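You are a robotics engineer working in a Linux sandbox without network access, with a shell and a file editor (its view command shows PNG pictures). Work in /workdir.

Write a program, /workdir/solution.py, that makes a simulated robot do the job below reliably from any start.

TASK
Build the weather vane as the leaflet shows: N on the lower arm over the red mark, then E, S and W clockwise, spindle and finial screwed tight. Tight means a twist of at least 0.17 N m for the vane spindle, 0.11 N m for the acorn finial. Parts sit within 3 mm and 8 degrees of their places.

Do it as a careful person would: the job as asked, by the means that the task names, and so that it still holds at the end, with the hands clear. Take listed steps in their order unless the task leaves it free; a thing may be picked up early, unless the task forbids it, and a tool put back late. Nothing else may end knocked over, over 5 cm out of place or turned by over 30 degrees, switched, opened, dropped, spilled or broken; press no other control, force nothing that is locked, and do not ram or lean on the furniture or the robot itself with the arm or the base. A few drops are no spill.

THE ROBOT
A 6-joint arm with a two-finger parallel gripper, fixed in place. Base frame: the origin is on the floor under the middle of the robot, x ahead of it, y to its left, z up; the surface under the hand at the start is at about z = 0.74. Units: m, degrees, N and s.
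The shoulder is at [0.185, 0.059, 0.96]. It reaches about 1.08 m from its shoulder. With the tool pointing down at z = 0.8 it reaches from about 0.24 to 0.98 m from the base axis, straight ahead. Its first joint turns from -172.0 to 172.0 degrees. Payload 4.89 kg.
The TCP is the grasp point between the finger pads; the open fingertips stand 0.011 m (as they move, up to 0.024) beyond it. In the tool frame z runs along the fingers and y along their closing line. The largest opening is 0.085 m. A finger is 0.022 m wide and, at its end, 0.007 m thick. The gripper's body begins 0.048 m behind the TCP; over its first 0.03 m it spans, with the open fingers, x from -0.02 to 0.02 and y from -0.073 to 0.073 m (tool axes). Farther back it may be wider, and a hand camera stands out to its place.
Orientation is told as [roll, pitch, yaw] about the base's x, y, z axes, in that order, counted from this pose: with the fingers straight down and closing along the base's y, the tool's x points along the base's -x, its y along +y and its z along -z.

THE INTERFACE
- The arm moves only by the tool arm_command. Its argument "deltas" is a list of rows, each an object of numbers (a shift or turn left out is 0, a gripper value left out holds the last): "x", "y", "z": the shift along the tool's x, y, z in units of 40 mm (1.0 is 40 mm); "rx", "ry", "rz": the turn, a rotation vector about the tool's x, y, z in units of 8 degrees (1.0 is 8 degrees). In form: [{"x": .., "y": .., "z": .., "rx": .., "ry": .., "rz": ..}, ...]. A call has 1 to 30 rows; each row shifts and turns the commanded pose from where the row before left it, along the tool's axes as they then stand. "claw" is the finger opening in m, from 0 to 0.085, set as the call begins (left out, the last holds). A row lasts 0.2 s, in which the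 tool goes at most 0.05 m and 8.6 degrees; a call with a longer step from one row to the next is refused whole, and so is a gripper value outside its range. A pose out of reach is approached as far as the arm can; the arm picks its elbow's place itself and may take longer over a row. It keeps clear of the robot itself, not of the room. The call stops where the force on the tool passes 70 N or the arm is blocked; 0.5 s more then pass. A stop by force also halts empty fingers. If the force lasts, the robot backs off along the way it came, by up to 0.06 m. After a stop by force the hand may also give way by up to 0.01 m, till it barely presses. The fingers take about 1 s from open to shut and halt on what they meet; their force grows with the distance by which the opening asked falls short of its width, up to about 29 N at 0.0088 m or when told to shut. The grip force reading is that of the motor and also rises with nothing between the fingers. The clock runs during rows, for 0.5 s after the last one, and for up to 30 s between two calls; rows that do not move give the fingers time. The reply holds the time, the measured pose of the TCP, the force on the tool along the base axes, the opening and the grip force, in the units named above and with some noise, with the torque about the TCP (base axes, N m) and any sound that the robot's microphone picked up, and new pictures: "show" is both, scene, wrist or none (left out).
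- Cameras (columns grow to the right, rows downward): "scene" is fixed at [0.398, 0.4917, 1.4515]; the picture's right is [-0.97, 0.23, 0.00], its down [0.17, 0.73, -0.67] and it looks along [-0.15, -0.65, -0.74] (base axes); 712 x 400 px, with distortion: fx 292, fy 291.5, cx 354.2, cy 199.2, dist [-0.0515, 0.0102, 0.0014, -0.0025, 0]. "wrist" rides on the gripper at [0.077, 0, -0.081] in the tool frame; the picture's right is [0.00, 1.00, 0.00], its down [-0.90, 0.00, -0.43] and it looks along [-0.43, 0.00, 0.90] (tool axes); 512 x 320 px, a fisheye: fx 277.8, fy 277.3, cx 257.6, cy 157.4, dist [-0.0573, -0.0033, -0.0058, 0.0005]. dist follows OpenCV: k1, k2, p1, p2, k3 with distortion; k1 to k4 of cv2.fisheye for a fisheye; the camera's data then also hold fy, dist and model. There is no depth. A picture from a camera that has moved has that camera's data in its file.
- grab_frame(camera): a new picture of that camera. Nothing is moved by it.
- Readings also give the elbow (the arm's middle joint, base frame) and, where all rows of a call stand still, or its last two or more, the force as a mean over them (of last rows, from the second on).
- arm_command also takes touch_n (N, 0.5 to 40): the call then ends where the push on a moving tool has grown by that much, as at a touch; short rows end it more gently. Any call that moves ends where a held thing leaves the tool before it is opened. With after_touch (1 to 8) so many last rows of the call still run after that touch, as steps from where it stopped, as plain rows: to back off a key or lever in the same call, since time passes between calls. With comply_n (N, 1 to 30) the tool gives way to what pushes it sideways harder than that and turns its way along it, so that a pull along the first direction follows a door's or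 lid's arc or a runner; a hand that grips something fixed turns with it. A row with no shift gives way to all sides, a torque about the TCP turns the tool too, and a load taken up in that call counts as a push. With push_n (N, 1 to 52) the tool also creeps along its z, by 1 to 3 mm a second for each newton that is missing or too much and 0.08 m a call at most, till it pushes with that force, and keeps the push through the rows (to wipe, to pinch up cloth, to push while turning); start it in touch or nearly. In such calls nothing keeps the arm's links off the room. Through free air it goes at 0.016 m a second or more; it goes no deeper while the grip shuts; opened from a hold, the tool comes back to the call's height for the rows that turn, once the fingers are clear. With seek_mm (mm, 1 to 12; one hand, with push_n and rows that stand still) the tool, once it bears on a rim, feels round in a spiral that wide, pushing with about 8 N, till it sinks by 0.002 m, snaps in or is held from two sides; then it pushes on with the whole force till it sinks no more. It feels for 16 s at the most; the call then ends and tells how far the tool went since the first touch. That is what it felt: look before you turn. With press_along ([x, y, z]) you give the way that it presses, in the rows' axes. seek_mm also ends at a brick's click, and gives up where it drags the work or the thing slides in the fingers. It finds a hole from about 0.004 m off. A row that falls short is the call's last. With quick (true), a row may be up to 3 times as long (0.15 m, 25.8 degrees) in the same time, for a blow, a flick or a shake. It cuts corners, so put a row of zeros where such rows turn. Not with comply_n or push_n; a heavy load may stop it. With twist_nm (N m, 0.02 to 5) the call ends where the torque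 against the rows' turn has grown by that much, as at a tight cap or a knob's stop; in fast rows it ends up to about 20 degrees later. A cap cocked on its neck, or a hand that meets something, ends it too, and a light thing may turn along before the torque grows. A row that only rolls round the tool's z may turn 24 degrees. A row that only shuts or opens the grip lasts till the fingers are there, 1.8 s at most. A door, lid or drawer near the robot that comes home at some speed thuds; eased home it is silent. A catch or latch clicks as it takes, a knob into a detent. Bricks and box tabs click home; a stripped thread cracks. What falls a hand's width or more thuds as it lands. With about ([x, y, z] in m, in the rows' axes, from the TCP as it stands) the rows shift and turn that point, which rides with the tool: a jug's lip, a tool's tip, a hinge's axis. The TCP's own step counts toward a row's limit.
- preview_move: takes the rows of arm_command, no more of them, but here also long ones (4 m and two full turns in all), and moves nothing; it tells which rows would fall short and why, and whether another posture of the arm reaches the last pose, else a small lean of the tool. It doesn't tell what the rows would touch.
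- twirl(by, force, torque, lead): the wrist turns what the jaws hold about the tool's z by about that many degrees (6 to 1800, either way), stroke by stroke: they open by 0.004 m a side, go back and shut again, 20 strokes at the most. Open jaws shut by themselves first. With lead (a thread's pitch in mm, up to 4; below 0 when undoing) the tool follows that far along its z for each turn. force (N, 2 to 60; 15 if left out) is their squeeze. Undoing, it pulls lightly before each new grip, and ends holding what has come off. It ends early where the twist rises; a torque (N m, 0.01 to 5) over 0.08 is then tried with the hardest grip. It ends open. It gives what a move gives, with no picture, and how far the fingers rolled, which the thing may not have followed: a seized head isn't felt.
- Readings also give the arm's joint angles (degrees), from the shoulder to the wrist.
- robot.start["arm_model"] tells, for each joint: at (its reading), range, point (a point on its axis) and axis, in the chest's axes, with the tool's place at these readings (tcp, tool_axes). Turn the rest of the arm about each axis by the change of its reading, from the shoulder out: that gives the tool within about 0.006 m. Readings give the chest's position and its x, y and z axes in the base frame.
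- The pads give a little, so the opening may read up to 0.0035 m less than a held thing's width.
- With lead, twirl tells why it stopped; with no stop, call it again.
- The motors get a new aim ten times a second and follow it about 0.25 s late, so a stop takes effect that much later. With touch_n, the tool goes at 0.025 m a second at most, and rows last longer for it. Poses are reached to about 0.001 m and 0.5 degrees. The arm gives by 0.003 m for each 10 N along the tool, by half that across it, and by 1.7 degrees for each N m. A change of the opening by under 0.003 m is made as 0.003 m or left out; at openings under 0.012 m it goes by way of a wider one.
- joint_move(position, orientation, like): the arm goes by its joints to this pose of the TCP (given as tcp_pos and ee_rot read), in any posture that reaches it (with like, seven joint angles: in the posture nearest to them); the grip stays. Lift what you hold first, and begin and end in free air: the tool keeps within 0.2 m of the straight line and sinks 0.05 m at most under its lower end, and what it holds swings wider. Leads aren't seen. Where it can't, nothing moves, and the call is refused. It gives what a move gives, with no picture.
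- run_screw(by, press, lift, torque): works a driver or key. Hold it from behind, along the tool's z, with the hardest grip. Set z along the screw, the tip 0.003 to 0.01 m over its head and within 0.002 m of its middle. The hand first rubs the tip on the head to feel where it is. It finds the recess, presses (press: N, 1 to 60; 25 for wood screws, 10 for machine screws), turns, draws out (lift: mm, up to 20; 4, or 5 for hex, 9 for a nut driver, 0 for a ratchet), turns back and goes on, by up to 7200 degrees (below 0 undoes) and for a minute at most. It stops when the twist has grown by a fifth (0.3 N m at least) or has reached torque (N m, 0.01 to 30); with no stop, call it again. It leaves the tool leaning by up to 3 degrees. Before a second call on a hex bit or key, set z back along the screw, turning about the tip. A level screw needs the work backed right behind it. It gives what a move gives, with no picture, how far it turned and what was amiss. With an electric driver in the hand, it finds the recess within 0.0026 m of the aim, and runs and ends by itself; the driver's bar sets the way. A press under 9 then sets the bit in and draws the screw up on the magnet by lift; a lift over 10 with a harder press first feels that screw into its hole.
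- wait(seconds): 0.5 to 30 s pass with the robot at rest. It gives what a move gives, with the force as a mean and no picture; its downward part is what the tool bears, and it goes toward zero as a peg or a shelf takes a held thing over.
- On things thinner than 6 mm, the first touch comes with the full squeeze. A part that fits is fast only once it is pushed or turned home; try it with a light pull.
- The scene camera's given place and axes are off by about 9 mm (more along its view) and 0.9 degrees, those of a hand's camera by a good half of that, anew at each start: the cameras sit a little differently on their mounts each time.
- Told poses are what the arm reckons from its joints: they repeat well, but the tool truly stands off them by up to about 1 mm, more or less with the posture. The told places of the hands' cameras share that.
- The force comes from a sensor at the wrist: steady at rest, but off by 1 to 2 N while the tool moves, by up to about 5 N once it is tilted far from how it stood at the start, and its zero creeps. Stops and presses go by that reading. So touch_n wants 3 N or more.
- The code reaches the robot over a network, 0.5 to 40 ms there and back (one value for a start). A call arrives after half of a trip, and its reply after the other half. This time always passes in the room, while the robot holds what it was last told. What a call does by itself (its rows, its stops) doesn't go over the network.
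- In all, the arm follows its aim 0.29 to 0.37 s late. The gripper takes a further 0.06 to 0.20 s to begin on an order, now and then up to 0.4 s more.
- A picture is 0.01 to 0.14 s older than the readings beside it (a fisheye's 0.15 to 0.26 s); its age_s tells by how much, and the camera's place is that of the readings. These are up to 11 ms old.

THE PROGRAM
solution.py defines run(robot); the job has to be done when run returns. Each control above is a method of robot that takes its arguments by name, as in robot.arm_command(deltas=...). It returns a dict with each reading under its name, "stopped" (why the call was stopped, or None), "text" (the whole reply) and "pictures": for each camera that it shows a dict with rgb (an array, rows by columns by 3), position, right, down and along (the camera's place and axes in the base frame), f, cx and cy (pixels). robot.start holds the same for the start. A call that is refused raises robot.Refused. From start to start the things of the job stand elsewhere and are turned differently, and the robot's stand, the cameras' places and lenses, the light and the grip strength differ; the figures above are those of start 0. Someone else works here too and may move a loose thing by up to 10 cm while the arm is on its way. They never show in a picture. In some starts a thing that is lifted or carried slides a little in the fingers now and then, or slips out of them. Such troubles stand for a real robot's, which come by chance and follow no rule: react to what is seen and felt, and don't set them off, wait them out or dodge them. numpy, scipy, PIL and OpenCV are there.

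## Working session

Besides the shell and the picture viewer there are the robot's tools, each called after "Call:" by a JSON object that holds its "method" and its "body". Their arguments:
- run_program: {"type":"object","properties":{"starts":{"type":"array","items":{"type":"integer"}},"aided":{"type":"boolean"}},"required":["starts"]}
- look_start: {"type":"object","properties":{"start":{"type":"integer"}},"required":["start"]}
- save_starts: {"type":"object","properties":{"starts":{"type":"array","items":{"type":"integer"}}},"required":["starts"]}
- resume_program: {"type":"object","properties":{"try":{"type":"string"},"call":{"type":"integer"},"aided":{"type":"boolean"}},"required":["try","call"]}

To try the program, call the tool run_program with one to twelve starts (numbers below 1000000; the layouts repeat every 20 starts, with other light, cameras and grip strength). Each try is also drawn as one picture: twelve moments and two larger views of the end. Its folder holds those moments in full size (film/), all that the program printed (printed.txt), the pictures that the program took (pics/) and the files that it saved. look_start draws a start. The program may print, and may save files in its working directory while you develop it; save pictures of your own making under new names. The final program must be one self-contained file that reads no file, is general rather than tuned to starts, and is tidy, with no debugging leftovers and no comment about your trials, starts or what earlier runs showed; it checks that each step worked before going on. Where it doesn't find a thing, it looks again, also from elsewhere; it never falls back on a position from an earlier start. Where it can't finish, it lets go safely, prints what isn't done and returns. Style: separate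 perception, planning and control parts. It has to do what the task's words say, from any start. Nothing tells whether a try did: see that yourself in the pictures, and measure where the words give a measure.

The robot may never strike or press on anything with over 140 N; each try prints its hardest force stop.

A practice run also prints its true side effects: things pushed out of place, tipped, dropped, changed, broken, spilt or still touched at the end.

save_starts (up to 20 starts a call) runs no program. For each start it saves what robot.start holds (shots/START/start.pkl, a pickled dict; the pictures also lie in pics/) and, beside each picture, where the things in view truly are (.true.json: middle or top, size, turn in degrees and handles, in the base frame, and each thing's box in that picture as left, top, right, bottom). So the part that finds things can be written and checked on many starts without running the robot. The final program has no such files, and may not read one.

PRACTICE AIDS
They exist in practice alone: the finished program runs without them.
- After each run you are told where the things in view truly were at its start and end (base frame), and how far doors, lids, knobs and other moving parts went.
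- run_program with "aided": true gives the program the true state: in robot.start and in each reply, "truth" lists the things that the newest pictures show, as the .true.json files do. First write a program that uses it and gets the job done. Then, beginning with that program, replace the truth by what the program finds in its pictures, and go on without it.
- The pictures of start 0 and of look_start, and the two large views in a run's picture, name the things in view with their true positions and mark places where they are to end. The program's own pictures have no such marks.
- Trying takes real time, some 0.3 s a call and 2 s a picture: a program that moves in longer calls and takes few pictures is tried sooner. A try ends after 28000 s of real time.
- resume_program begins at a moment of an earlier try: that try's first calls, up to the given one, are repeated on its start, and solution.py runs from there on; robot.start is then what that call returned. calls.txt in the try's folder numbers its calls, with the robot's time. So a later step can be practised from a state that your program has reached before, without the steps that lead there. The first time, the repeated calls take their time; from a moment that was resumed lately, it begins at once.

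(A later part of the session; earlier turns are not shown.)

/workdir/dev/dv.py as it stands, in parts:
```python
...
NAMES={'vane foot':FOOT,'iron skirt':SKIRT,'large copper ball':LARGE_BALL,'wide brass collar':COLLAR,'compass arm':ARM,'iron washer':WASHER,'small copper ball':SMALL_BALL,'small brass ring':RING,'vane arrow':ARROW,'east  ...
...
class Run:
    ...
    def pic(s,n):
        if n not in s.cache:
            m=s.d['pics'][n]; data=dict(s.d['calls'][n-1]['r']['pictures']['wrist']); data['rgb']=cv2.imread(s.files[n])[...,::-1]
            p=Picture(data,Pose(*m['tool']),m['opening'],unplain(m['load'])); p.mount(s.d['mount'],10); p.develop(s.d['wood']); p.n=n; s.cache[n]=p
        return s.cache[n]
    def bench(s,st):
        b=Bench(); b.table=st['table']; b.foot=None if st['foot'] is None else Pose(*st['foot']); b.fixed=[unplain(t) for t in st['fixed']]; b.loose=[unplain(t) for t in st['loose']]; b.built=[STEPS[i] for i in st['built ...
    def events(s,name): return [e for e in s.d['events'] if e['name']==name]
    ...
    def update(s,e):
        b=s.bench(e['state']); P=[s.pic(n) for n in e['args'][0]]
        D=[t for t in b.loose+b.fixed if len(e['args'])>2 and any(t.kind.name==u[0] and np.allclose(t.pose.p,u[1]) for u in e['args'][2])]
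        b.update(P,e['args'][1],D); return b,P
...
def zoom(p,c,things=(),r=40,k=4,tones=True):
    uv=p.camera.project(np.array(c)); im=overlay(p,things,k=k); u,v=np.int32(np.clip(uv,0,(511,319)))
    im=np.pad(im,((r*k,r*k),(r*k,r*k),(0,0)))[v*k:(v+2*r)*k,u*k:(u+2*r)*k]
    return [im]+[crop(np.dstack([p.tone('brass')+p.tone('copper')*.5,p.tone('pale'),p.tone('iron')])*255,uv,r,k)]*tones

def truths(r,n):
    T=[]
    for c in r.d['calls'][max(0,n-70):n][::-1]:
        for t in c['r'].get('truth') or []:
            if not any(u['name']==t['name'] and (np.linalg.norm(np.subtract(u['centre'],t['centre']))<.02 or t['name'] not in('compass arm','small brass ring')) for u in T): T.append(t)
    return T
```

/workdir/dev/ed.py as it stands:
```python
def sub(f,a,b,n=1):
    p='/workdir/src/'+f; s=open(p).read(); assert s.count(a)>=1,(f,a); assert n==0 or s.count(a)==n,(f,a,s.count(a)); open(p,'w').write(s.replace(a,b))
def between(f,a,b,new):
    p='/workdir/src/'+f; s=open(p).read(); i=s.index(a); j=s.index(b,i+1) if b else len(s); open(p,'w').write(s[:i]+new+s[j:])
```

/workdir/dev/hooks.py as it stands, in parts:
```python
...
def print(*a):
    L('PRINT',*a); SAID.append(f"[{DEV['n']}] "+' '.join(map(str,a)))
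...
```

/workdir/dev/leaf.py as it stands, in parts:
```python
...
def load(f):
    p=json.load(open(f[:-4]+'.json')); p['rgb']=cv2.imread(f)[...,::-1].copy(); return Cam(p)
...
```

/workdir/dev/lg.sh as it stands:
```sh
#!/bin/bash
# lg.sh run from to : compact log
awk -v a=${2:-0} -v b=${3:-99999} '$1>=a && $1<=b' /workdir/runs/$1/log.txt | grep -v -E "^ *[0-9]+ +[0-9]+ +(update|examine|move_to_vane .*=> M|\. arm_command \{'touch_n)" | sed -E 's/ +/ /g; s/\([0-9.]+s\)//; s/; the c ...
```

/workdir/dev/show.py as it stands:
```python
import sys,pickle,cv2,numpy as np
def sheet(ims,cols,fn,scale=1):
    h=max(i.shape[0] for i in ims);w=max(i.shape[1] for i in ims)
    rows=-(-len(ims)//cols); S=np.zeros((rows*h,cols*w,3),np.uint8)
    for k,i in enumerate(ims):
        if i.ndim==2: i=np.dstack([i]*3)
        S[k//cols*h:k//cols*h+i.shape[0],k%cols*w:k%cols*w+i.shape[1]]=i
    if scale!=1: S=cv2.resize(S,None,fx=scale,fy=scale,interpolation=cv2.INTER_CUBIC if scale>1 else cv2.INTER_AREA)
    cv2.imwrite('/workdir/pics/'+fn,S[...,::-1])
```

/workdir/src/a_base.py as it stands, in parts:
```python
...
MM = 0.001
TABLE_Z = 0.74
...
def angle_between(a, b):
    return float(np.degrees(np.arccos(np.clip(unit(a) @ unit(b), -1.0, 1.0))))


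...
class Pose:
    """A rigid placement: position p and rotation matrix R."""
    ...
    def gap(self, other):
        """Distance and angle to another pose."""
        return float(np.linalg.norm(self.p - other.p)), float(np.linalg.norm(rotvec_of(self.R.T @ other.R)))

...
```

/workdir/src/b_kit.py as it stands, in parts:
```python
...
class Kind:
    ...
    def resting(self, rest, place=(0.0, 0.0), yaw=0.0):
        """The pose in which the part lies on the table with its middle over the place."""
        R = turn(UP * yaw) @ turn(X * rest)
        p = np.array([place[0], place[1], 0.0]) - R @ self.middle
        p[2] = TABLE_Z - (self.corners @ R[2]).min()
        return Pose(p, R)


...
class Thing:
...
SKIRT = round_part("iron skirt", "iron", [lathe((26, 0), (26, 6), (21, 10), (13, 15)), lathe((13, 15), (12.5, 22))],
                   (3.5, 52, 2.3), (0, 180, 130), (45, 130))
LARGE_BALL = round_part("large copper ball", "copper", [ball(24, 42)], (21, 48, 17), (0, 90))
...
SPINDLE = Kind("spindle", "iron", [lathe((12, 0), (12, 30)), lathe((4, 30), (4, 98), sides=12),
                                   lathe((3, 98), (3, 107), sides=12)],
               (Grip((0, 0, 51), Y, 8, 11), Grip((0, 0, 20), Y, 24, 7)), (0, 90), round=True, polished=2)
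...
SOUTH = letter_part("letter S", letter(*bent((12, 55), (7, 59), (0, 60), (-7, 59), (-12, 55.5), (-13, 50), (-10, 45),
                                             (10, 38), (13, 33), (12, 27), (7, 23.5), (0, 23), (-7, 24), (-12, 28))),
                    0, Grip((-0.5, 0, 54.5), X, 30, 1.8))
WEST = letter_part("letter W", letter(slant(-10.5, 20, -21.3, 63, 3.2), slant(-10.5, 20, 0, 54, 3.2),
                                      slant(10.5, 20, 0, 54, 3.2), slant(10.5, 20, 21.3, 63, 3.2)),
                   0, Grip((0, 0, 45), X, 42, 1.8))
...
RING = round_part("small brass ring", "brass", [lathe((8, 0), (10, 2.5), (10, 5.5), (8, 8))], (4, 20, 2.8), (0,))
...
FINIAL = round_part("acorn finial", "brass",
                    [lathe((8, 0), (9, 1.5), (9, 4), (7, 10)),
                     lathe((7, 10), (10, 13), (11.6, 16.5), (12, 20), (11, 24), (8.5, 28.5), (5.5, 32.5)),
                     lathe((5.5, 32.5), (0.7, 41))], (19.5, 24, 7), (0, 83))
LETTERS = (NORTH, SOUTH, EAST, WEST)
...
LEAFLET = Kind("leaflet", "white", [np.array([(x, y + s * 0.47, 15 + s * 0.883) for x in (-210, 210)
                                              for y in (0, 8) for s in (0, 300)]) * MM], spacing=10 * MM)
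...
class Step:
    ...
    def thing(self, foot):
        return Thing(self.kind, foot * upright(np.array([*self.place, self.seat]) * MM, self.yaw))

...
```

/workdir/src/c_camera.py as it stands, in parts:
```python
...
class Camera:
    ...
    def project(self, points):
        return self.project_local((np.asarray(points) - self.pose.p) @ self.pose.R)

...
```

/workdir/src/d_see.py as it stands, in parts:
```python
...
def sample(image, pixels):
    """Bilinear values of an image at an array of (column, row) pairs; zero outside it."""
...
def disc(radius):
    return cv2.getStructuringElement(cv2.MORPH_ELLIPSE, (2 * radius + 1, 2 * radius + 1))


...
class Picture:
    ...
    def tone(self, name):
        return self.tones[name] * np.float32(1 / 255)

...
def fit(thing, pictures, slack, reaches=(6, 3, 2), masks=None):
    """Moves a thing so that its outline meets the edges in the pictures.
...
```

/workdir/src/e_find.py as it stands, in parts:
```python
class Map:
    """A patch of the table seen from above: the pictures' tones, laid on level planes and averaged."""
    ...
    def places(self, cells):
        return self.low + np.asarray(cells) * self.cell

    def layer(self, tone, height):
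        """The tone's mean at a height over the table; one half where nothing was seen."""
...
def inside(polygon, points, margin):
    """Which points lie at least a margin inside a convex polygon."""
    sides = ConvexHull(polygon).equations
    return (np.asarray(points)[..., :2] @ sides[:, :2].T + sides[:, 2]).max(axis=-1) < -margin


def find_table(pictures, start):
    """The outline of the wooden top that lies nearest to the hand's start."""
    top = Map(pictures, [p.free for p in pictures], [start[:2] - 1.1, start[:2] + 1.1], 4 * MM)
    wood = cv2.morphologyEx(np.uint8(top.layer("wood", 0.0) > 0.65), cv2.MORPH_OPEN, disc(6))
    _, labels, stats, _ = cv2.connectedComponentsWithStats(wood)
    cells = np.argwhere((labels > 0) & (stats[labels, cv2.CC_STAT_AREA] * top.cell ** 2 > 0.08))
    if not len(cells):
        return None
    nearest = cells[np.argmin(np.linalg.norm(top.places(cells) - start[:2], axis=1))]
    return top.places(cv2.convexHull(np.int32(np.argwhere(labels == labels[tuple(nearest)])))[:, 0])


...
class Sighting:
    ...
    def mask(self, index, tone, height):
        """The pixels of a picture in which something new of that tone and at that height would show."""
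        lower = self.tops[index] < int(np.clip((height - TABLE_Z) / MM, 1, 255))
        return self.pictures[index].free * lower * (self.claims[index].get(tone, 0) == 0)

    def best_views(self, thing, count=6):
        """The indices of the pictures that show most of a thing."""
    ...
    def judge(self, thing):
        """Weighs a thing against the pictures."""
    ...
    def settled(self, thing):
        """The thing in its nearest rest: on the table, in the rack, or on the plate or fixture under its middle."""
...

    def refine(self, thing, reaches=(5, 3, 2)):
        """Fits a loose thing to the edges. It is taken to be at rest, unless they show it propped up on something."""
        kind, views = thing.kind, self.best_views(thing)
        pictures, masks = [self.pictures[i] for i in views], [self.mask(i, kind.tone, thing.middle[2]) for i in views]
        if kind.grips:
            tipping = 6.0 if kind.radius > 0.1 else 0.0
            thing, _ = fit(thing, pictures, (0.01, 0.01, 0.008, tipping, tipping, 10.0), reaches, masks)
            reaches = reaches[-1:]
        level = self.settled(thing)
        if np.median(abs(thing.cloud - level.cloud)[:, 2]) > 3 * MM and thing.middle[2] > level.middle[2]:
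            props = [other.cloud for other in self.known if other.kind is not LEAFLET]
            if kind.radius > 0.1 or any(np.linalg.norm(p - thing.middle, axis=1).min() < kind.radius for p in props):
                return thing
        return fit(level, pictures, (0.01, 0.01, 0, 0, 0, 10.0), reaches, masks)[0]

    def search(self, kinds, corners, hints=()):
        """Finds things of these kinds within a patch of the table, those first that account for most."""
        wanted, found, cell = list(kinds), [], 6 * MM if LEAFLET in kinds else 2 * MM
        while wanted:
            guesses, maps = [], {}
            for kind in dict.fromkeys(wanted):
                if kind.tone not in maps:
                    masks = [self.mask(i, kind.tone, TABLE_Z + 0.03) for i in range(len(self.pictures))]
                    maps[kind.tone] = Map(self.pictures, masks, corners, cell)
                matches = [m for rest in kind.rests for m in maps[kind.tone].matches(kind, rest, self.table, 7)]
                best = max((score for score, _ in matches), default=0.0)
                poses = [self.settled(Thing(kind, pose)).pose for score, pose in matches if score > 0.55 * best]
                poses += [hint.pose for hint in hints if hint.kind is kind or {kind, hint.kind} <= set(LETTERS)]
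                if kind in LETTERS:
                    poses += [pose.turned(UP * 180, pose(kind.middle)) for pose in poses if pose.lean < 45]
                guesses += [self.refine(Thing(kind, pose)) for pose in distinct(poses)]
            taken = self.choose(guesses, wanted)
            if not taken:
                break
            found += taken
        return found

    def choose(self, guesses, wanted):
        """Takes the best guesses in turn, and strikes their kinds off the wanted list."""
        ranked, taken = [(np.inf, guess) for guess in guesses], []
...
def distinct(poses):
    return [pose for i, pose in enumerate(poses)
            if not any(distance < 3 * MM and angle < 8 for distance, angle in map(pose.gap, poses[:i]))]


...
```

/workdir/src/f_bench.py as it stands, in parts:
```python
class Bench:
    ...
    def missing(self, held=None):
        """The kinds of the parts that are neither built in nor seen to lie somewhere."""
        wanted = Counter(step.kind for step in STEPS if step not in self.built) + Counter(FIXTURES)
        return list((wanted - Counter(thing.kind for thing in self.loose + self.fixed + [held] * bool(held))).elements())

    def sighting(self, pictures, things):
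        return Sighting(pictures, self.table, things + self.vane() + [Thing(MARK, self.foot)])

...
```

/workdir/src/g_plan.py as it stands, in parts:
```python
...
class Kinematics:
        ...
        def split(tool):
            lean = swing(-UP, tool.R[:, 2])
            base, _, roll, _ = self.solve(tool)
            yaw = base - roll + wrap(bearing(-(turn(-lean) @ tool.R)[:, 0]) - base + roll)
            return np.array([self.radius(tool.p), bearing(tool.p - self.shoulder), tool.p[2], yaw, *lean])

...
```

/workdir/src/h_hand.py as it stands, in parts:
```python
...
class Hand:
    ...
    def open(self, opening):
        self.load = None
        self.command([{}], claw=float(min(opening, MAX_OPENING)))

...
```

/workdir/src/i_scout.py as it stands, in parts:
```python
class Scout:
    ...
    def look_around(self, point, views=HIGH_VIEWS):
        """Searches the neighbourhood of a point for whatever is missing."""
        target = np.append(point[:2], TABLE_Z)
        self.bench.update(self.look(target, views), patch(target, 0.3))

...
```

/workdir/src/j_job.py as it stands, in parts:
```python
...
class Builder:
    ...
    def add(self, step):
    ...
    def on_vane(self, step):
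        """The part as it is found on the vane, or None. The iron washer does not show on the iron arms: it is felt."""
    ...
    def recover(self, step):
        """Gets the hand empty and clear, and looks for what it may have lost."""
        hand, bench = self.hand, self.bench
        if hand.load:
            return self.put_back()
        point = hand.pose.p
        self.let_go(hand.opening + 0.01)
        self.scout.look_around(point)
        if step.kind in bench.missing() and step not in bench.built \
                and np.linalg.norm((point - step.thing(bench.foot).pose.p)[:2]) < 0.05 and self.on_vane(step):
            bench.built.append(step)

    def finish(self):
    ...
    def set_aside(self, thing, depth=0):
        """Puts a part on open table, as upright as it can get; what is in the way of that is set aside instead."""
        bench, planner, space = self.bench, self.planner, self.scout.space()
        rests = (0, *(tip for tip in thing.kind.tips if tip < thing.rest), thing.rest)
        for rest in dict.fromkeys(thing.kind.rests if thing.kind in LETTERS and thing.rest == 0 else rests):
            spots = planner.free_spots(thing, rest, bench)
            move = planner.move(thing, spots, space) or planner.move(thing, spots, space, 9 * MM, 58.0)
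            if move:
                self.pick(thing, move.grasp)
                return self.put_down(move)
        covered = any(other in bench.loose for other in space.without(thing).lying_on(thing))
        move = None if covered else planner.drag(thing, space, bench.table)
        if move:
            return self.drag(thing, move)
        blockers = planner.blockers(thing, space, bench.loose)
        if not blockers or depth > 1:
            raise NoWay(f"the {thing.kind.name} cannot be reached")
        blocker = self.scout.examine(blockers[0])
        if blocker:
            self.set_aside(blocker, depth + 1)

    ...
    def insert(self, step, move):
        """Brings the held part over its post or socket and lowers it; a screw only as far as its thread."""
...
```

View /workdir/pics/x18.png

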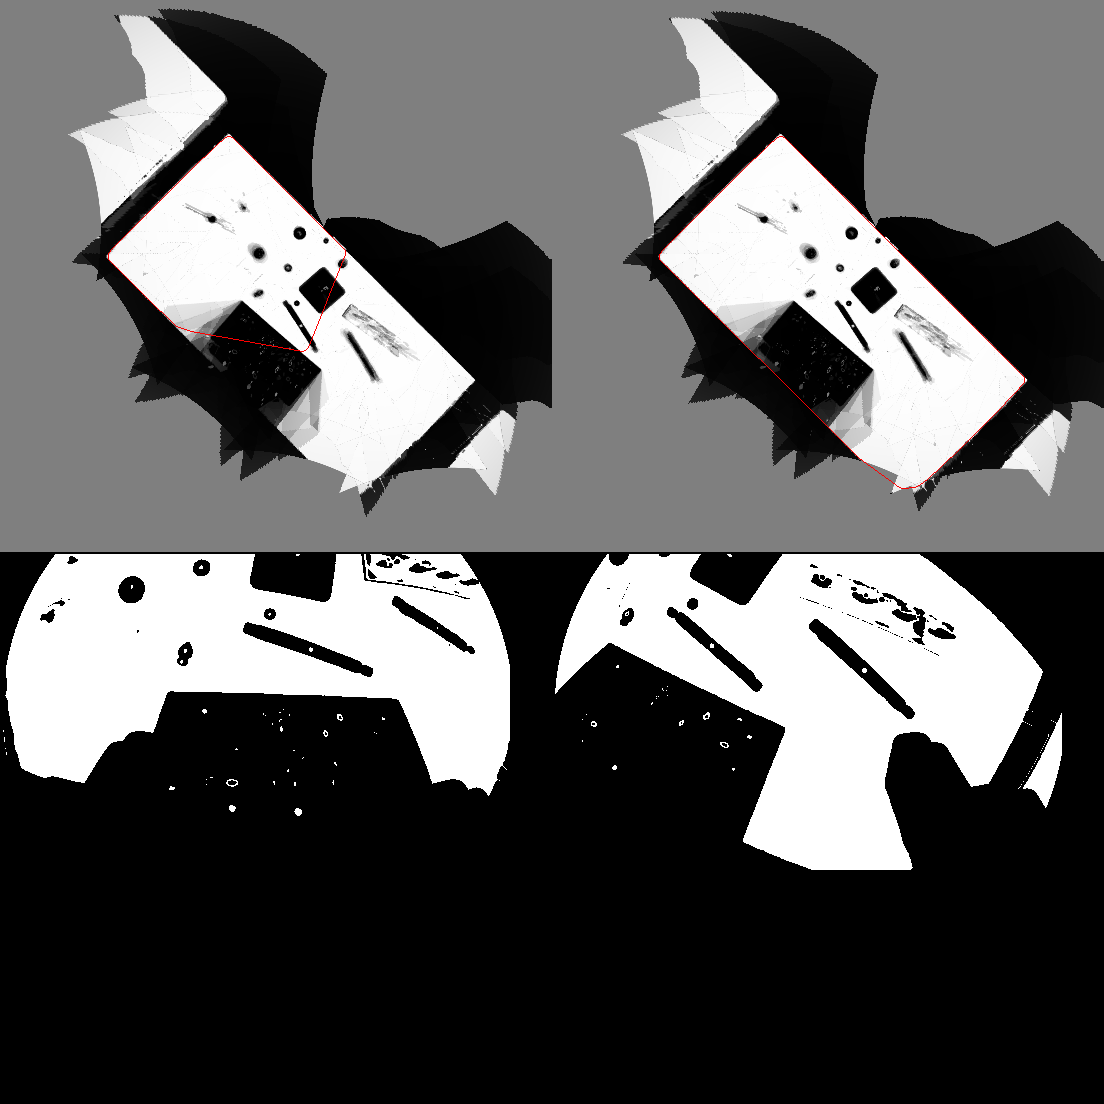

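```bash
cd /workdir && cat > dev/x18.py <<'E'
from dv import *
def tab(top,w,start,rad,thr=.65):
    wood = cv2.morphologyEx(np.uint8(w > thr), cv2.MORPH_OPEN, disc(rad))
    _, labels, stats, _ = cv2.connectedComponentsWithStats(wood)
    cells = np.argwhere((labels > 0) & (stats[labels, cv2.CC_STAT_AREA] * top.cell ** 2 > 0.08))
    nearest = cells[np.argmin(np.linalg.norm(top.places(cells) - start[:2], axis=1))]
    return top.places(cv2.convexHull(np.int32(np.argwhere(labels == labels[tuple(nearest)])))[:, 0])
seen=set(); ims=[]; W={}
for d in sorted(glob.glob('/workdir/runs/019*')+glob.glob('/workdir/runs/02[0134]*'))[::-1]:
    k=d.split('start')[1]
    if k in seen or not os.path.exists(d+'/log.pkl'): continue
    r=Run(os.path.basename(d))
    if len(r.d['pics'])<20: continue
    seen.add(k); start=np.array(r.d['start']['tcp_pos']); out=[]
    for cnt in (5,12):
        P=[r.pic(n) for n in sorted(r.d['pics'])[:cnt]]
        top = Map(P, [p.free for p in P], [start[:2] - 1.1, start[:2] + 1.1], 4 * MM); w=top.layer('wood',0.0)
        out.append(' '.join('%.2fx%.2f'%tuple(sorted(cv2.minAreaRect(np.float32(tab(top,w,start,rad)))[1])) for rad in (1,2,3,4,6)))
    print(k.rjust(2),' | '.join(out)); ims.append(cv2.resize(np.uint8(w*255),None,fx=.5,fy=.5,interpolation=cv2.INTER_AREA))
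sheet(ims,5,'x18.png')
E
cd dev && OMP_NUM_THREADS=1 python x18.py
```

```text
 9 0.70x1.41 0.70x1.41 0.70x1.41 0.70x1.41 0.70x1.41 | 0.70x1.41 0.70x1.41 0.70x1.41 0.70x1.41 0.70x1.41
 8 0.70x1.41 0.70x1.41 0.70x1.41 0.70x1.41 0.69x1.41 | 0.70x1.41 0.70x1.41 0.70x1.41 0.70x1.41 0.69x1.41
 2 0.70x1.41 0.70x1.41 0.70x1.41 0.70x1.41 0.70x1.41 | 0.70x1.41 0.70x1.41 0.70x1.41 0.70x1.41 0.70x1.41
18 0.70x1.41 0.70x1.41 0.70x1.41 0.70x1.41 0.70x1.41 | 0.70x1.41 0.70x1.41 0.70x1.41 0.70x1.41 0.70x1.41
10 0.70x1.41 0.70x1.41 0.70x1.41 0.70x1.41 0.70x1.41 | 0.70x1.41 0.70x1.41 0.70x1.41 0.70x1.41 0.70x1.41
 1 0.69x1.41 0.70x1.41 0.69x1.41 0.70x1.41 0.69x1.40 | 0.70x1.41 0.70x1.41 0.70x1.41 0.70x1.41 0.69x1.41
 0 0.70x1.41 0.70x1.41 0.70x1.41 0.70x1.41 0.70x0.83 | 0.70x1.41 0.70x1.41 0.70x1.41 0.70x1.41 0.70x1.40
 7 0.70x1.42 0.70x1.42 0.70x1.42 0.70x1.42 0.70x1.41 | 0.70x1.42 0.70x1.43 0.70x1.42 0.70x1.42 0.70x1.42
 5 0.70x1.43 0.70x1.43 0.70x1.43 0.70x1.43 0.70x1.42 | 0.70x1.45 0.70x1.44 0.70x1.43 0.70x1.44 0.70x1.43
 4 0.70x1.42 0.70x1.42 0.70x1.41 0.70x1.41 0.70x1.41 | 0.70x1.42 0.70x1.42 0.70x1.41 0.70x1.41 0.70x1.41
 3 0.70x1.41 0.70x1.41 0.70x1.41 0.70x1.41 0.70x1.41 | 0.70x1.41 0.70x1.41 0.70x1.41 0.70x1.41 0.70x1.41
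15 0.70x1.42 0.70x1.42 0.70x1.41 0.70x1.41 0.70x1.41 | 0.70x1.43 0.70x1.43 0.70x1.43 0.70x1.43 0.70x1.41
14 0.70x1.41 0.70x1.42 0.70x1.41 0.70x1.41 0.69x1.41 | 0.70x1.52 0.70x1.52 0.70x1.44 0.70x1.44 0.70x1.43
13 0.70x1.41 0.70x1.41 0.70x1.41 0.70x1.41 0.70x1.41 | 0.70x1.41 0.70x1.41 0.70x1.41 0.70x1.41 0.70x1.41
19 0.70x1.42 0.70x1.41 0.70x1.41 0.70x1.41 0.70x1.41 | 0.70x1.41 0.70x1.41 0.70x1.41 0.70x1.41 0.70x1.41
17 0.70x1.41 0.70x1.41 0.70x1.41 0.70x1.41 0.70x1.41 | 0.70x1.66 0.70x1.41 0.70x1.41 0.70x1.41 0.70x1.41
16 0.70x1.41 0.70x1.41 0.70x1.41 0.70x1.41 0.70x1.41 | 0.70x1.41 0.70x1.41 0.70x1.41 0.70x1.41 0.70x1.41
12 0.70x1.42 0.69x1.42 0.69x1.42 0.69x1.42 0.67x1.41 | 0.69x1.42 0.70x1.42 0.69x1.42 0.70x1.41 0.69x1.41
 6 0.70x1.41 0.70x1.41 0.70x1.41 0.70x1.41 0.70x1.41 | 0.70x1.43 0.70x1.43 0.70x1.42 0.70x1.42 0.69x1.41
11 0.70x1.41 0.70x1.41 0.70x1.41 0.70x1.41 0.70x1.41 | 0.70x1.41 0.70x1.41 0.70x1.41 0.70x1.41 0.70x1.41
```

View /workdir/pics/x18.png

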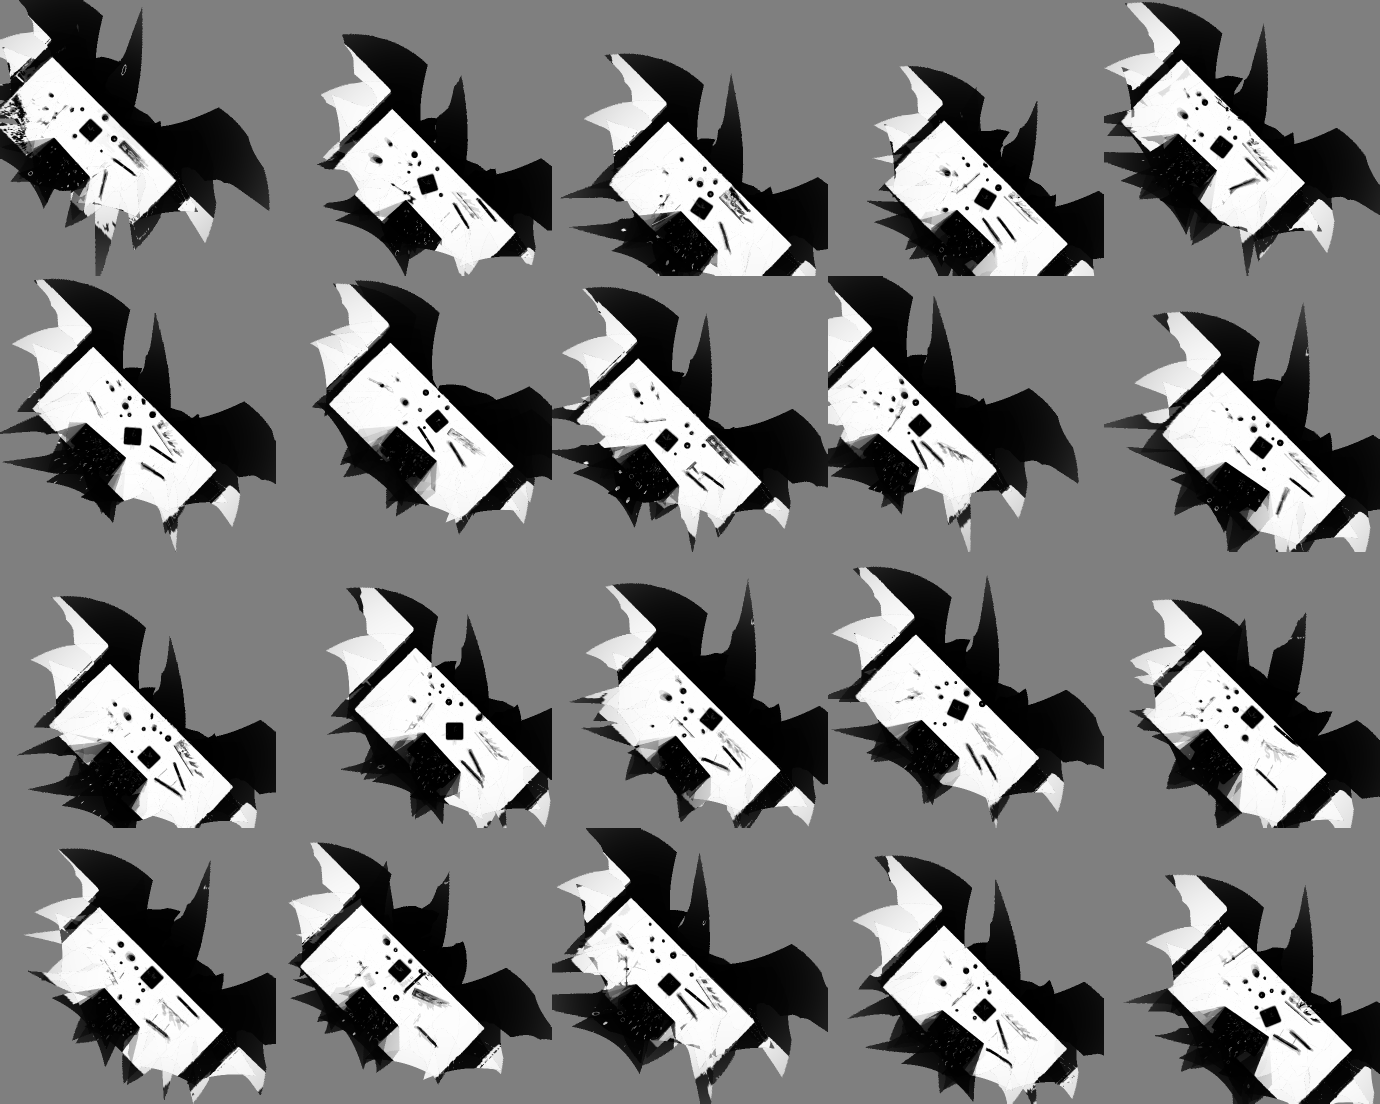

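```bash
cd /workdir && python - <<'E'
p='dev/x18.py'; s=open(p).read()
s=s.replace("wood = cv2.morphologyEx(np.uint8(w > thr), cv2.MORPH_OPEN, disc(rad))","wood = cv2.morphologyEx(cv2.morphologyEx(np.uint8(w > thr), cv2.MORPH_CLOSE, disc(rad[0])), cv2.MORPH_OPEN, disc(rad[1]))")
s=s.replace("for rad in (1,2,3,4,6)","for rad in ((3,4),(4,4),(4,6),(5,6))").replace("'%.2fx%.2f'%tuple(sorted(cv2.minAreaRect(np.float32(tab(top,w,start,rad)))[1]))","'%.2f'%max(cv2.minAreaRect(np.float32(tab(top,w,start,rad)))[1])")
open(p,'w').write(s)
E
cd dev && OMP_NUM_THREADS=1 python x18.py | tr '\n' ';'
```

```text
 9 1.42 1.43 1.42 1.43 | 1.42 1.43 1.42 1.43; 8 1.41 1.41 1.41 1.41 | 1.41 1.41 1.41 1.41; 2 1.41 1.41 1.41 1.41 | 1.41 1.41 1.41 1.41;18 1.41 1.41 1.41 1.41 | 1.41 1.41 1.41 1.41;10 1.41 1.41 1.41 1.41 | 1.41 1.41 1.41 1.41; 1 1.42 1.42 1.41 1.41 | 1.42 1.42 1.41 1.41; 0 1.41 1.41 1.40 1.41 | 1.41 1.41 1.40 1.41; 7 1.43 1.43 1.42 1.42 | 1.43 1.43 1.42 1.42; 5 1.43 1.43 1.43 1.43 | 1.45 1.45 1.45 1.45; 4 1.41 1.42 1.41 1.41 | 1.41 1.42 1.41 1.41; 3 1.42 1.42 1.42 1.42 | 1.41 1.41 1.41 1.41;15 1.41 1.43 1.43 1.43 | 1.43 1.43 1.43 1.43;14 1.42 1.42 1.41 1.41 | 1.50 1.51 1.47 1.47;13 1.41 1.41 1.41 1.41 | 1.41 1.41 1.41 1.41;19 1.41 1.41 1.41 1.41 | 1.41 1.41 1.41 1.42;17 1.41 1.42 1.41 1.41 | 1.42 1.63 1.41 1.42;16 1.41 1.41 1.41 1.41 | 1.41 1.41 1.41 1.41;12 1.42 1.42 1.41 1.42 | 1.42 1.42 1.41 1.42; 6 1.41 1.41 1.41 1.41 | 1.44 1.45 1.44 1.44;11 1.41 1.41 1.41 1.41 | 1.41 1.42 1.41 1.41;
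```

```bash
cd /workdir && dev/lg.sh 024_start1 100 122 200; echo; dev/lg.sh 024_start10 540 700 210 | grep -E "set_aside|put_down|PRINT|found acorn|drag" | head -30
```

```text
 100 216 feel P[398.5, -431.4, 764.9]y106.9l180 5 => True P[398.5, -431.8, 764.8]y107.0l180[0.2, 0.3, 0.7] 
 101 218 . {'claw': 0.0} [0.3986, -0.4317, 0.765] w 0.0476 F [-0.5, 0.3, 0.6] 
 102 220 insert large copper ball M(G(P[398.6, -431.3, 764.9]y106.9l180 w48/66 c0.0) -> P[632.2, -376.8, 773.6]y25.7l0 s21)
 104 225 track_foot [pic104] => True [foot@[632, -376, 62]y86l0<err[-0.9, -0.4, -0.9] y86 l0>] 
 106 227 INJECT DROP large copper ball [0.6321, -0.3771, 0.8946]
 108 230 . {'claw': 0.0} [0.6321, -0.377, 0.8947] w 0.0 F [-0.5, 0.2, 0.6] 
 108 230 PRINT The large copper ball: the large copper ball left the fingers.
 108 230 recover large copper ball
 110 233 look_around [0.632, -0.377, 0.895]
 116 243 found large copper ball@[632, -377, 53]y-1l0<err[-0.6, -0.8, -1.8] y-70 l0>
 116 243 complete large copper ball
 120 253 found large copper ball@[633, -377, 54]y-3l0<err[0.1, -0.5, -1.5] y-70 l0>
 120 253 move_to_vane large copper ball@[633, -377, 54]y-3l0<err[0.1, -0.5, -1.5] y-70 l0> large copper ball => None 
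 120 253 set_aside large copper ball@[633, -377, 54]y-3l0<err[0.1, -0.5, -1.5] y-70 l0>
 120 253 PRINT The large copper ball: the large copper ball cannot be reached.
 120 253 recover large copper ball
 122 258 look_around [0.639, -0.375, 0.926]

 546 1289 found acorn finial@[97, -581, 12]y-173l83
 546 1289 set_aside acorn finial@[97, -581, 12]y-173l83
 552 1301 put_down M(G(P[97.6, -581.7, 768.9]y97.4l180 w24/42 c0.1) -> P[188.9, -647.2, 749.5]y-172.6l83 s0)
 560 1318 found acorn finial@[187, -627, 12]y-173l83
 560 1318 set_aside acorn finial@[187, -627, 12]y-173l83
 568 1332 put_down M(G(P[186.0, -618.1, 766.0]y96.9l135 w24/42 c5.3) -> P[156.3, -537.0, 740.0]y-173.1l0 s0)
 576 1352 found acorn finial@[158, -503, 12]y-168l83<err[1.0, 0.2, 1.0] y-179 l115>
 580 1361 found acorn finial@[157, -502, 12]y-155l83<err[0.5, 0.7, 1.0] y-179 l115>
 580 1361 set_aside acorn finial@[157, -502, 12]y-155l83<err[0.5, 0.7, 1.0] y-179 l115>
 586 1373 put_down M(G(P[157.9, -503.2, 768.9]y114.7l180 w24/42 c0.1) -> P[119.2, -616.1, 749.5]y159.7l83 s0)
 594 1390 found acorn finial@[126, -598, 12]y152l83
 594 1390 set_aside acorn finial@[126, -598, 12]y152l83
 600 1402 put_down M(G(P[130.2, -589.8, 766.0]y61.9l135 w24/42 c5.3) -> P[216.3, -567.0, 740.0]y-163.1l0 s0)
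 608 1421 found acorn finial@[210, -544, 12]y-155l83
 608 1421 set_aside acorn finial@[210, -544, 12]y-155l83
 614 1433 put_down M(G(P[205.9, -536.2, 766.0]y114.8l135 w24/42 c5.3) -> P[126.3, -597.0, 740.0]y159.8l0 s0)
 618 1444 PRINT The acorn finial: no way to take it was found.
 626 1458 found acorn finial@[144, -580, 12]y145l83
 630 1468 found acorn finial@[144, -580, 12]y144l83
 630 1468 set_aside acorn finial@[144, -580, 12]y144l83
 636 1480 put_down M(G(P[149.7, -572.6, 766.0]y54.1l135 w24/42 c5.4) -> P[246.3, -567.0, 740.0]y-170.9l0 s0)
 644 1499 found acorn finial@[244, -543, 12]y-163l83<err[1.1, 0.3, 1.0] y135 l115>
 644 1499 set_aside acorn finial@[244, -543, 12]y-163l83<err[1.1, 0.3, 1.0] y135 l115>
 654 1514 put_down M(G(P[241.5, -534.1, 766.0]y106.6l135 w24/42 c5.3) -> P[276.3, -447.0, 740.0]y-163.4l0 s0)
 662 1533 found acorn finial@[273, -423, 12]y173l83<err[1.2, 0.3, 1.0] y123 l115>
 662 1533 set_aside acorn finial@[273, -423, 12]y173l83<err[1.2, 0.3, 1.0] y123 l115>
 672 1549 put_down M(G(P[274.3, -414.2, 767.3]y82.9l148 w24/42 c3.3) -> P[186.3, -477.0, 740.0]y172.9l0 s0)
 680 1568 found acorn finial@[188, -453, 12]y-170l83
 680 1568 set_aside acorn finial@[188, -453, 12]y-170l83
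 687 1581 put_down M(G(P[188.2, -454.5, 768.9]y100.4l180 w24/42 c0.0) -> P[280.0, -527.0, 749.5]y-169.6l83 s0)
```

```bash
cd /workdir/dev && python - <<'E'
import pickle,glob,collections,numpy as np
D=collections.defaultdict(collections.Counter)
for f in glob.glob('/workdir/runs/0[12]*/log.pkl'):
    d=pickle.load(open(f,'rb')); S=set()
    for c in d['calls']:
        if c['r']['width']<0.06: continue
        for t in c['r'].get('truth') or []:
            if t.get('tilt',0)>12 and t['centre'][2]<0.83: S.add((t['name'],int(round(t['tilt'])),round(t['centre'][2]*1000-740)))
    for n,a,z in S: D[n][(a,z)]+=1
for n in D: print(n,sorted(D[n].items()))
E
cd ..; python - <<'E'
import sys; sys.path.insert(0,'dev')
from ed import *
sub('e_find.py','''    wood = cv2.morphologyEx(np.uint8(top.layer("wood", 0.0) > 0.65), cv2.MORPH_OPEN, disc(6))
''','''    wood = cv2.morphologyEx(np.uint8(top.layer("wood", 0.0) > 0.65), cv2.MORPH_CLOSE, disc(4))
    wood = cv2.morphologyEx(wood, cv2.MORPH_OPEN, disc(6))
''')
sub('b_kit.py','(19.5, 24, 7), (0, 83))','(19.5, 24, 7), (0, 83, 115))')
E
cat > dev/x19.py <<'E'
from dv import *
# replay finial sightings
import collections
for d in sys.argv[1:]:
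    r=Run(d); out=[]
    for e in r.events('update'):
        if len(e['args'])>2 and len(e['args'][2])==1 and e['args'][2][0][0]=='acorn finial':
            b,P=r.update(e); T=[t for t in truths(r,e['n']) if t['name']=='acorn finial' and any(t is u for c in r.d['calls'][e['n']-4:e['n']] for u in c['r'].get('truth') or [])]
            f=[t for t in b.loose if t.kind is FINIAL]
            if not f: out.append('none'); continue
            f=f[0]; S=b.sighting(P,[t for t in b.fixed+b.loose if t is not f]); ms=[]
            for rest in (83,115):
                g=S.refine(Thing(FINIAL,FINIAL.resting(rest,f.middle,f.pose.yaw))); v=S.judge(g); ms.append(f'{g.pose.lean:.0f}:{v.merit*1e4:.1f}/{v.support:.2f}')
            out.append(f"{f.pose.lean:.0f}[{T[0]['tilt'] if T else '?'}] "+(' '.join(ms) if f.pose.lean>20 else ''))
    print(d,' | '.join(out))
E
cd dev; OMP_NUM_THREADS=1 python x19.py 024_start10 023_start{4,7,13,14,15,5,3} 021_start{12,16,17,19}
```

```text
024_start10 83[83] 83:13.0/0.95 115:8.2/0.66 | 83[83] 83:13.2/0.95 115:8.4/0.64 | 115[115] 83:8.6/0.68 115:13.3/0.97 | 115[115] 83:8.6/0.68 115:12.8/0.94 | 115[115] 83:9.0/0.71 115:13.2/0.96 | 115[115] 83:9.0/0.71 115:13.3/0.96 | 115[115] 83:8.9/0.69 115:13.0/0.95 | 115[115] 83:9.0/0.72 115:13.2/0.97 | 115[115] 83:8.3/0.66 115:12.9/0.95 | 115[115] 83:8.4/0.66 115:12.7/0.93 | 115[115] 83:8.7/0.70 115:13.1/0.96 | 115[115] 83:8.7/0.68 115:12.9/0.94 | 115[115] 83:8.4/0.66 115:12.9/0.94 | 115[115] 83:8.5/0.68 115:13.2/0.96 | 115[115] 83:8.8/0.69 115:13.2/0.97 | 115[115] 83:8.7/0.70 115:13.1/0.96 | 115[115] 83:9.0/0.71 115:13.2/0.96 | 115[115] 83:8.7/0.69 115:13.1/0.96 | 83[83] 83:13.3/0.95 115:8.4/0.66 | 0[0] 
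023_start4 83[?] 83:13.6/0.94 115:9.0/0.68 | 0[?] 
023_start7 83[?] 83:9.5/0.88 115:6.8/0.68 | 0[?] 
023_start13 83[?] 83:13.0/0.93 115:9.8/0.74 | 83[?] 83:13.1/0.93 115:9.0/0.69 | 0[?] 
023_start14 83[?] 83:13.0/0.92 115:9.5/0.70 | 0[?] 
023_start15 83[?] 83:13.8/0.96 115:9.6/0.70 | 83[?] 83:13.2/0.93 115:8.8/0.67 | 0[?] 
023_start5 83[?] 83:13.2/0.93 115:9.9/0.72 | 0[?] 
023_start3 83[?] 83:11.6/0.92 115:8.6/0.70 | 0[?] 
021_start12 83[83] 83:13.8/0.96 115:8.4/0.61 | 0[0] 
021_start16 83[?] 83:12.7/0.91 115:10.1/0.75 | 83[?] 83:13.2/0.92 115:8.9/0.66 | 0[?] 
021_start17 83[83] 83:13.8/0.96 115:9.0/0.66 | 83[83] 83:13.4/0.94 115:8.6/0.64 | 83[83] 83:13.5/0.93 115:9.4/0.69 | 0[0] 
021_start19 83[?] 83:13.2/0.91 115:10.0/0.73 | 83[?] 83:13.6/0.96 115:8.7/0.67 | 0[?] Traceback (most recent call last):
  File "<stdin>", line 5, in <module>
KeyError: 'calls'
```

```bash
cd /workdir && python - <<'E'
import sys; sys.path.insert(0,'dev')
from ed import *
sub('b_kit.py','(0, 180, 130), (45, 130))','(0, 180, 130), (45,))')
sub('j_job.py','''        rests = (0, *(tip for tip in thing.kind.tips if tip < thing.rest), thing.rest)
''','''        rests = (0, *sorted(rest for rest in thing.kind.rests + thing.kind.tips if 0 < rest < thing.rest), thing.rest)
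''')
sub('j_job.py','''        self.scout.look_around(point)
        if step.kind in bench.missing() and step not in bench.built \\
                and np.linalg.norm((point - step.thing(bench.foot).pose.p)[:2]) < 0.05 and self.on_vane(step):
            bench.built.append(step)
''','''        if step.kind in bench.missing() and step not in bench.built \\
                and np.linalg.norm((point - step.thing(bench.foot).pose.p)[:2]) < 0.05 and self.on_vane(step):
            bench.built.append(step)
        else:
            self.scout.look_around(point)
''')
E
cat > dev/x20.py <<'E'
from dv import *
ims=[]
for name,tn in (('024_start18','south letter'),('024_start9','west letter'),('024_start8','vane spindle')):
    r=Run(name); T=[t for t in truths(r,len(r.d['calls'])) if t['name']==tn][0]; print(T)
    b=r.bench(r.d['end']); c=np.array(T['centre']); t=Thing(RING,Pose(c))
    ns=[n for n in sorted(r.d['pics']) if n>len(r.d['calls'])-225]
    def sc(n):
        d=r.d['calls'][n-1]['r']['pictures']['wrist']; v=c-np.array(d['position']); return np.linalg.norm(v)+angle_between(v,np.array(d['along']))/200
    for n in sorted(ns,key=sc)[:4]: ims+=zoom(r.pic(n),c,[],r=55,k=3,tones=False)
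sheet(ims,4,'x20.png')
E
cd dev; OMP_NUM_THREADS=1 python x20.py; python - <<'E'
import pickle,glob,collections,numpy as np
D=collections.defaultdict(collections.Counter)
for f in glob.glob('/workdir/runs/0[12]*/log.pkl'):
    d=pickle.load(open(f,'rb')); S=set()
    for c in d.get('calls',[]) if isinstance(d,dict) else []:
        if c['r']['width']<0.06: continue
        for t in c['r'].get('truth') or []:
            if t.get('tilt',0)>12 and t['centre'][2]<0.83: S.add((t['name'],int(round(t['tilt'])),round(t['centre'][2]*1000-740)))
    for n,a,z in S: D[n][(a,z)]+=1
for n in D: print(n,sorted(D[n].items()))
E
```

```text
{'name': 'south letter', 'centre': [0.409, -0.245, 0.763], 'size': [0.034, 0.006, 0.063], 'yaw': -49.0, 'tilt': 49, 'foot_top_z': [0.736, 0.79]}
{'name': 'west letter', 'centre': [0.576, -0.449, 0.879], 'size': [0.049, 0.006, 0.063], 'yaw': -135.0, 'tilt': 0, 'foot_top_z': [0.848, 0.911]}
{'name': 'vane spindle', 'centre': [0.539, -0.459, 0.805], 'size': [0.024, 0.024, 0.107], 'yaw': -112.0, 'tilt': 0, 'foot_top_z': [0.752, 0.859]}
north letter [((55, 37), 1), ((56, -143), 1), ((90, -723), 1), ((90, 3), 2), ((95, -720), 1)]
acorn finial [((83, 12), 12), ((115, 11), 1)]
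small copper ball [((121, 16), 1), ((141, 16), 1), ((180, 14), 2)]
vane arrow [((90, 9), 3)]
large copper ball [((176, 23), 1), ((180, 21), 1), ((180, 55), 1)]
south letter [((49, 23), 1), ((90, -737), 1)]
compass arm [((15, 22), 2), ((90, 11), 1)]
```

View /workdir/pics/x20.png

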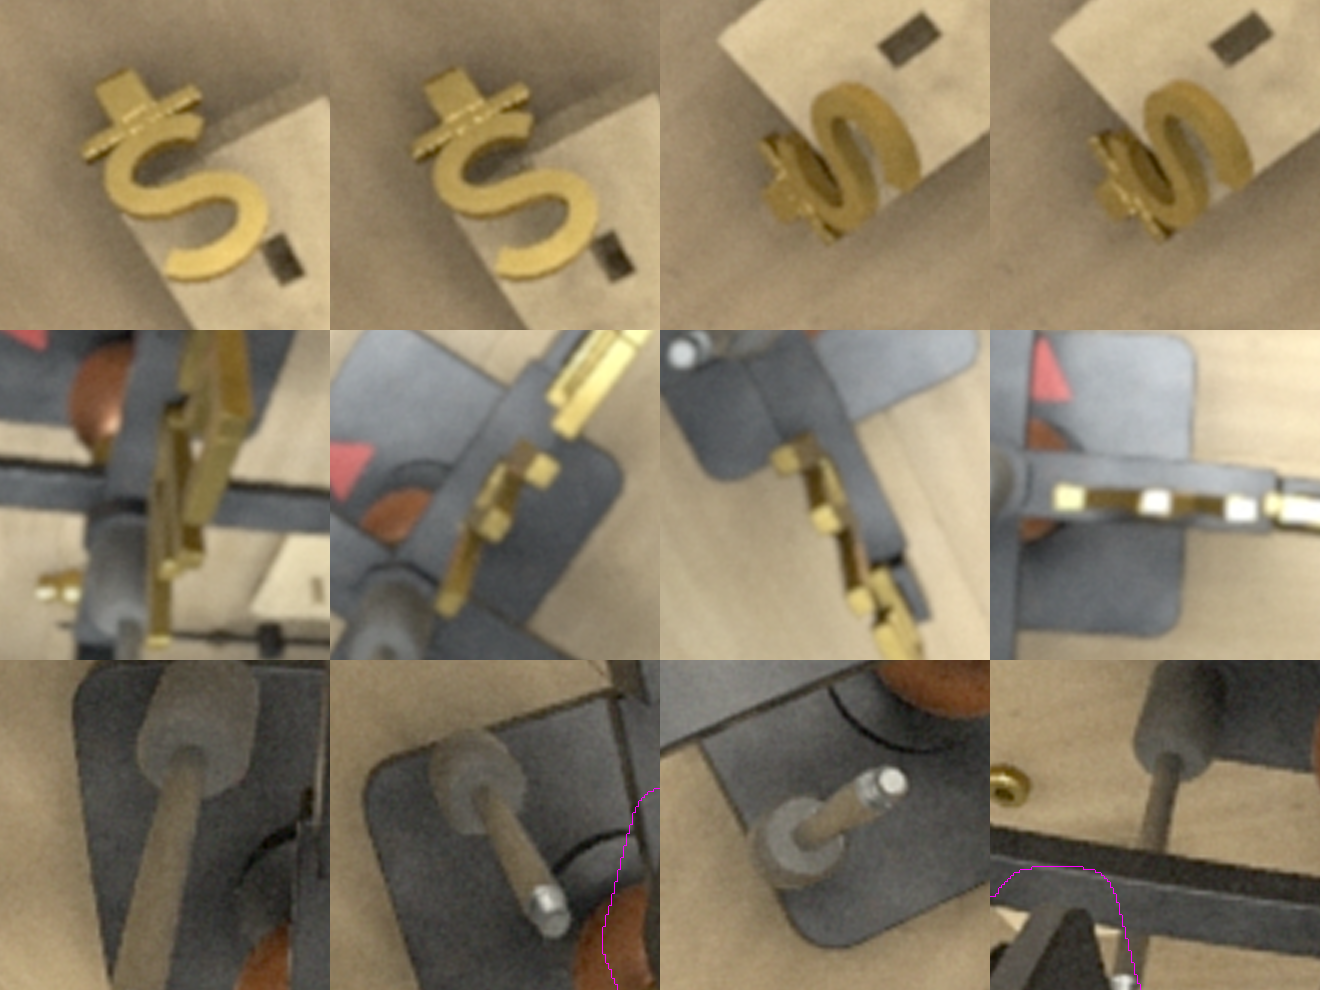

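```bash
cd /workdir && python - <<'E'
import sys; sys.path.insert(0,'dev')
from ed import *
between('e_find.py','    def refine(','    def search(','''    def fitted(self, thing, slack, reaches):
        views = self.best_views(thing)
        masks = [self.mask(i, thing.kind.tone, thing.middle[2]) for i in views]
        return fit(thing, [self.pictures[i] for i in views], slack, reaches, masks)[0]

    def refine(self, thing, reaches=(5, 3, 2)):
        """Fits a loose thing to the edges. It is taken to be at rest, unless they show it propped up on something."""
        kind = thing.kind
        if kind.grips:
            propped = kind.radius > 0.1 or any(np.linalg.norm(other.cloud - thing.middle, axis=1).min() < kind.radius
                                               for other in self.known if other.kind is not LEAFLET)
            thing = self.fitted(thing, (0.01, 0.01, 0.008, 6.0 * propped, 6.0 * propped, 10.0), reaches)
            level, reaches = self.settled(thing), reaches[-1:]
            if propped and np.median(abs(thing.cloud - level.cloud)[:, 2]) > 3 * MM \\
                    and thing.middle[2] > level.middle[2] - 8 * MM * (thing.pose.gap(level.pose)[1] > 15):
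                return thing
        return self.fitted(self.settled(thing), (0.01, 0.01, 0, 0, 0, 10.0), reaches)

    def tumbled(self, kind, corners):
        """Guesses at a part that lies anyhow: scattered poses climb to where the pictures agree on its tone."""
        votes = [cv2.GaussianBlur(self.mask(i, kind.tone, TABLE_Z + 0.25) * (p.tone(kind.tone) - 0.6), (0, 0), 1)
                 for i, p in enumerate(self.pictures)]

        def agreement(points, views):
            return sum(sample(votes[i], self.pictures[i].camera.project(points)) for i in views)

        low, high = np.min(corners, axis=0), np.max(corners, axis=0)
        grid = np.moveaxis(np.mgrid[low[0]:high[0]:0.006, low[1]:high[1]:0.006, TABLE_Z + 0.003:TABLE_Z + 0.2:0.006], 0, 3)
        grid = grid.reshape(-1, 3)
        grid = grid[inside(self.table, grid, 0.0)]
        agreed = grid[agreement(grid, range(len(votes))) > 0.6]
        if len(agreed) < 4:
            return []
        middle = agreed[np.argmax(cKDTree(agreed).query_ball_point(agreed, 0.7 * kind.radius, return_length=True))]
        views, rng = self.best_views(Thing(RING, Pose(middle))), np.random.default_rng(0)
        points = rng.choice(kind.cloud, 64) - kind.middle
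        places, turns, scores = np.tile(middle, (240, 1)), Rotation.random(240, rng).as_matrix(), np.full(240, -np.inf)
        for spread in np.geomspace(0.4, 0.03, 70):
            new_places = places + rng.normal(0, 0.5 * spread * kind.radius, places.shape)
            new_turns = Rotation.from_rotvec(rng.normal(0, spread, places.shape)).as_matrix() @ turns
            cloud = points @ new_turns.transpose(0, 2, 1) + new_places[:, None]
            new_scores = (agreement(cloud, views) - 4.0 * (cloud[..., 2] < TABLE_Z - MM)).mean(1)
            better = new_scores > scores
            places[better], turns[better], scores[better] = new_places[better], new_turns[better], new_scores[better]
        poses = [Pose(places[i] - turns[i] @ kind.middle, turns[i]) for i in np.argsort(-scores)[:30]]
        guesses = [self.fitted(Thing(kind, pose), (0.01,) * 3 + (15.0,) * 3, (5, 3, 3, 2)) for pose in distinct(poses)]
        return [guess for guess in map(self.refine, guesses) if self.judge(guess).support > 0.6]

''')
sub('e_find.py','''            found += taken
        return found
''','''            found += taken
        for kind in [kind for kind in dict.fromkeys(wanted) if kind.grips]:
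            found += self.choose(self.tumbled(kind, corners), wanted)
        return found
''')
E
cat > dev/x21.py <<'E'
from dv import *
def err(r,t,n):
    c=[u for u in truths(r,n) if NAMES.get(u['name']) is t.kind]
    if not c: return '?'
    u=min(c,key=lambda u:np.linalg.norm(u['centre']-t.middle)); return f"{((t.middle-u['centre'])*1000).round()} y{t.pose.yaw:.0f}/{u['yaw']:.0f} l{t.pose.lean:.0f}/{u['tilt']}"
if __name__=='__main__':
  ims=[]
  for name,kind,n0 in (('024_start18',SOUTH,394),('024_start9',WEST,454),('024_start8',SPINDLE,296)):
    r=Run(name)
    for e in [e for e in r.events('update') if e['n']>n0][:4]:
        t0=time.time(); b,P=r.update(e); f=[t for t in b.loose if t.kind is kind]
        print(name,e['n'],len(P),[(err(r,t,e['n']),b.sighting(P,[x for x in b.loose+b.fixed if x is not t]).judge(t).support.round(2)) for t in f],[k.name for k in b.missing()],round(time.time()-t0,1))
E
cd dev; OMP_NUM_THREADS=1 python x21.py
```

```text
024_start18 402 3 [('[-3. -5. -2.] y88/-49 l157/49', np.float64(0.75))] [] 2.4
024_start18 406 2 [('[ 3. -1. -8.] y-49/-49 l91/49', np.float64(0.61))] [] 0.4
024_start18 412 3 [('[  4.  -1. -13.] y-46/-49 l89/49', np.float64(0.56))] [] 0.7
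024_start18 416 2 [('[ 3. -1. -9.] y-49/-49 l93/49', np.float64(0.63))] [] 0.4
024_start9 462 3 [('[ 0. -2.  0.] y-135/-135 l1/0', np.float64(0.44))] [] 1.5
024_start9 468 3 [('[ 8. 10. 12.] y-135/-135 l76/0', np.float64(0.64))] [] 1.2
024_start9 474 3 [] ['letter W'] 0.3
024_start9 506 16 [('[-1. -1.  0.] y-135/-135 l0/0', np.float64(0.79))] [] 7.6
024_start8 304 3 [('[-235.  -96.  -53.] y-99/-112 l90/0', np.float64(0.56))] [] 0.3
024_start8 308 2 [] ['spindle'] 0.2
024_start8 314 3 [] ['spindle'] 0.3
024_start8 320 3 [('[-185. -132.  -49.] y3/-112 l93/0', np.float64(0.63))] [] 0.3
```

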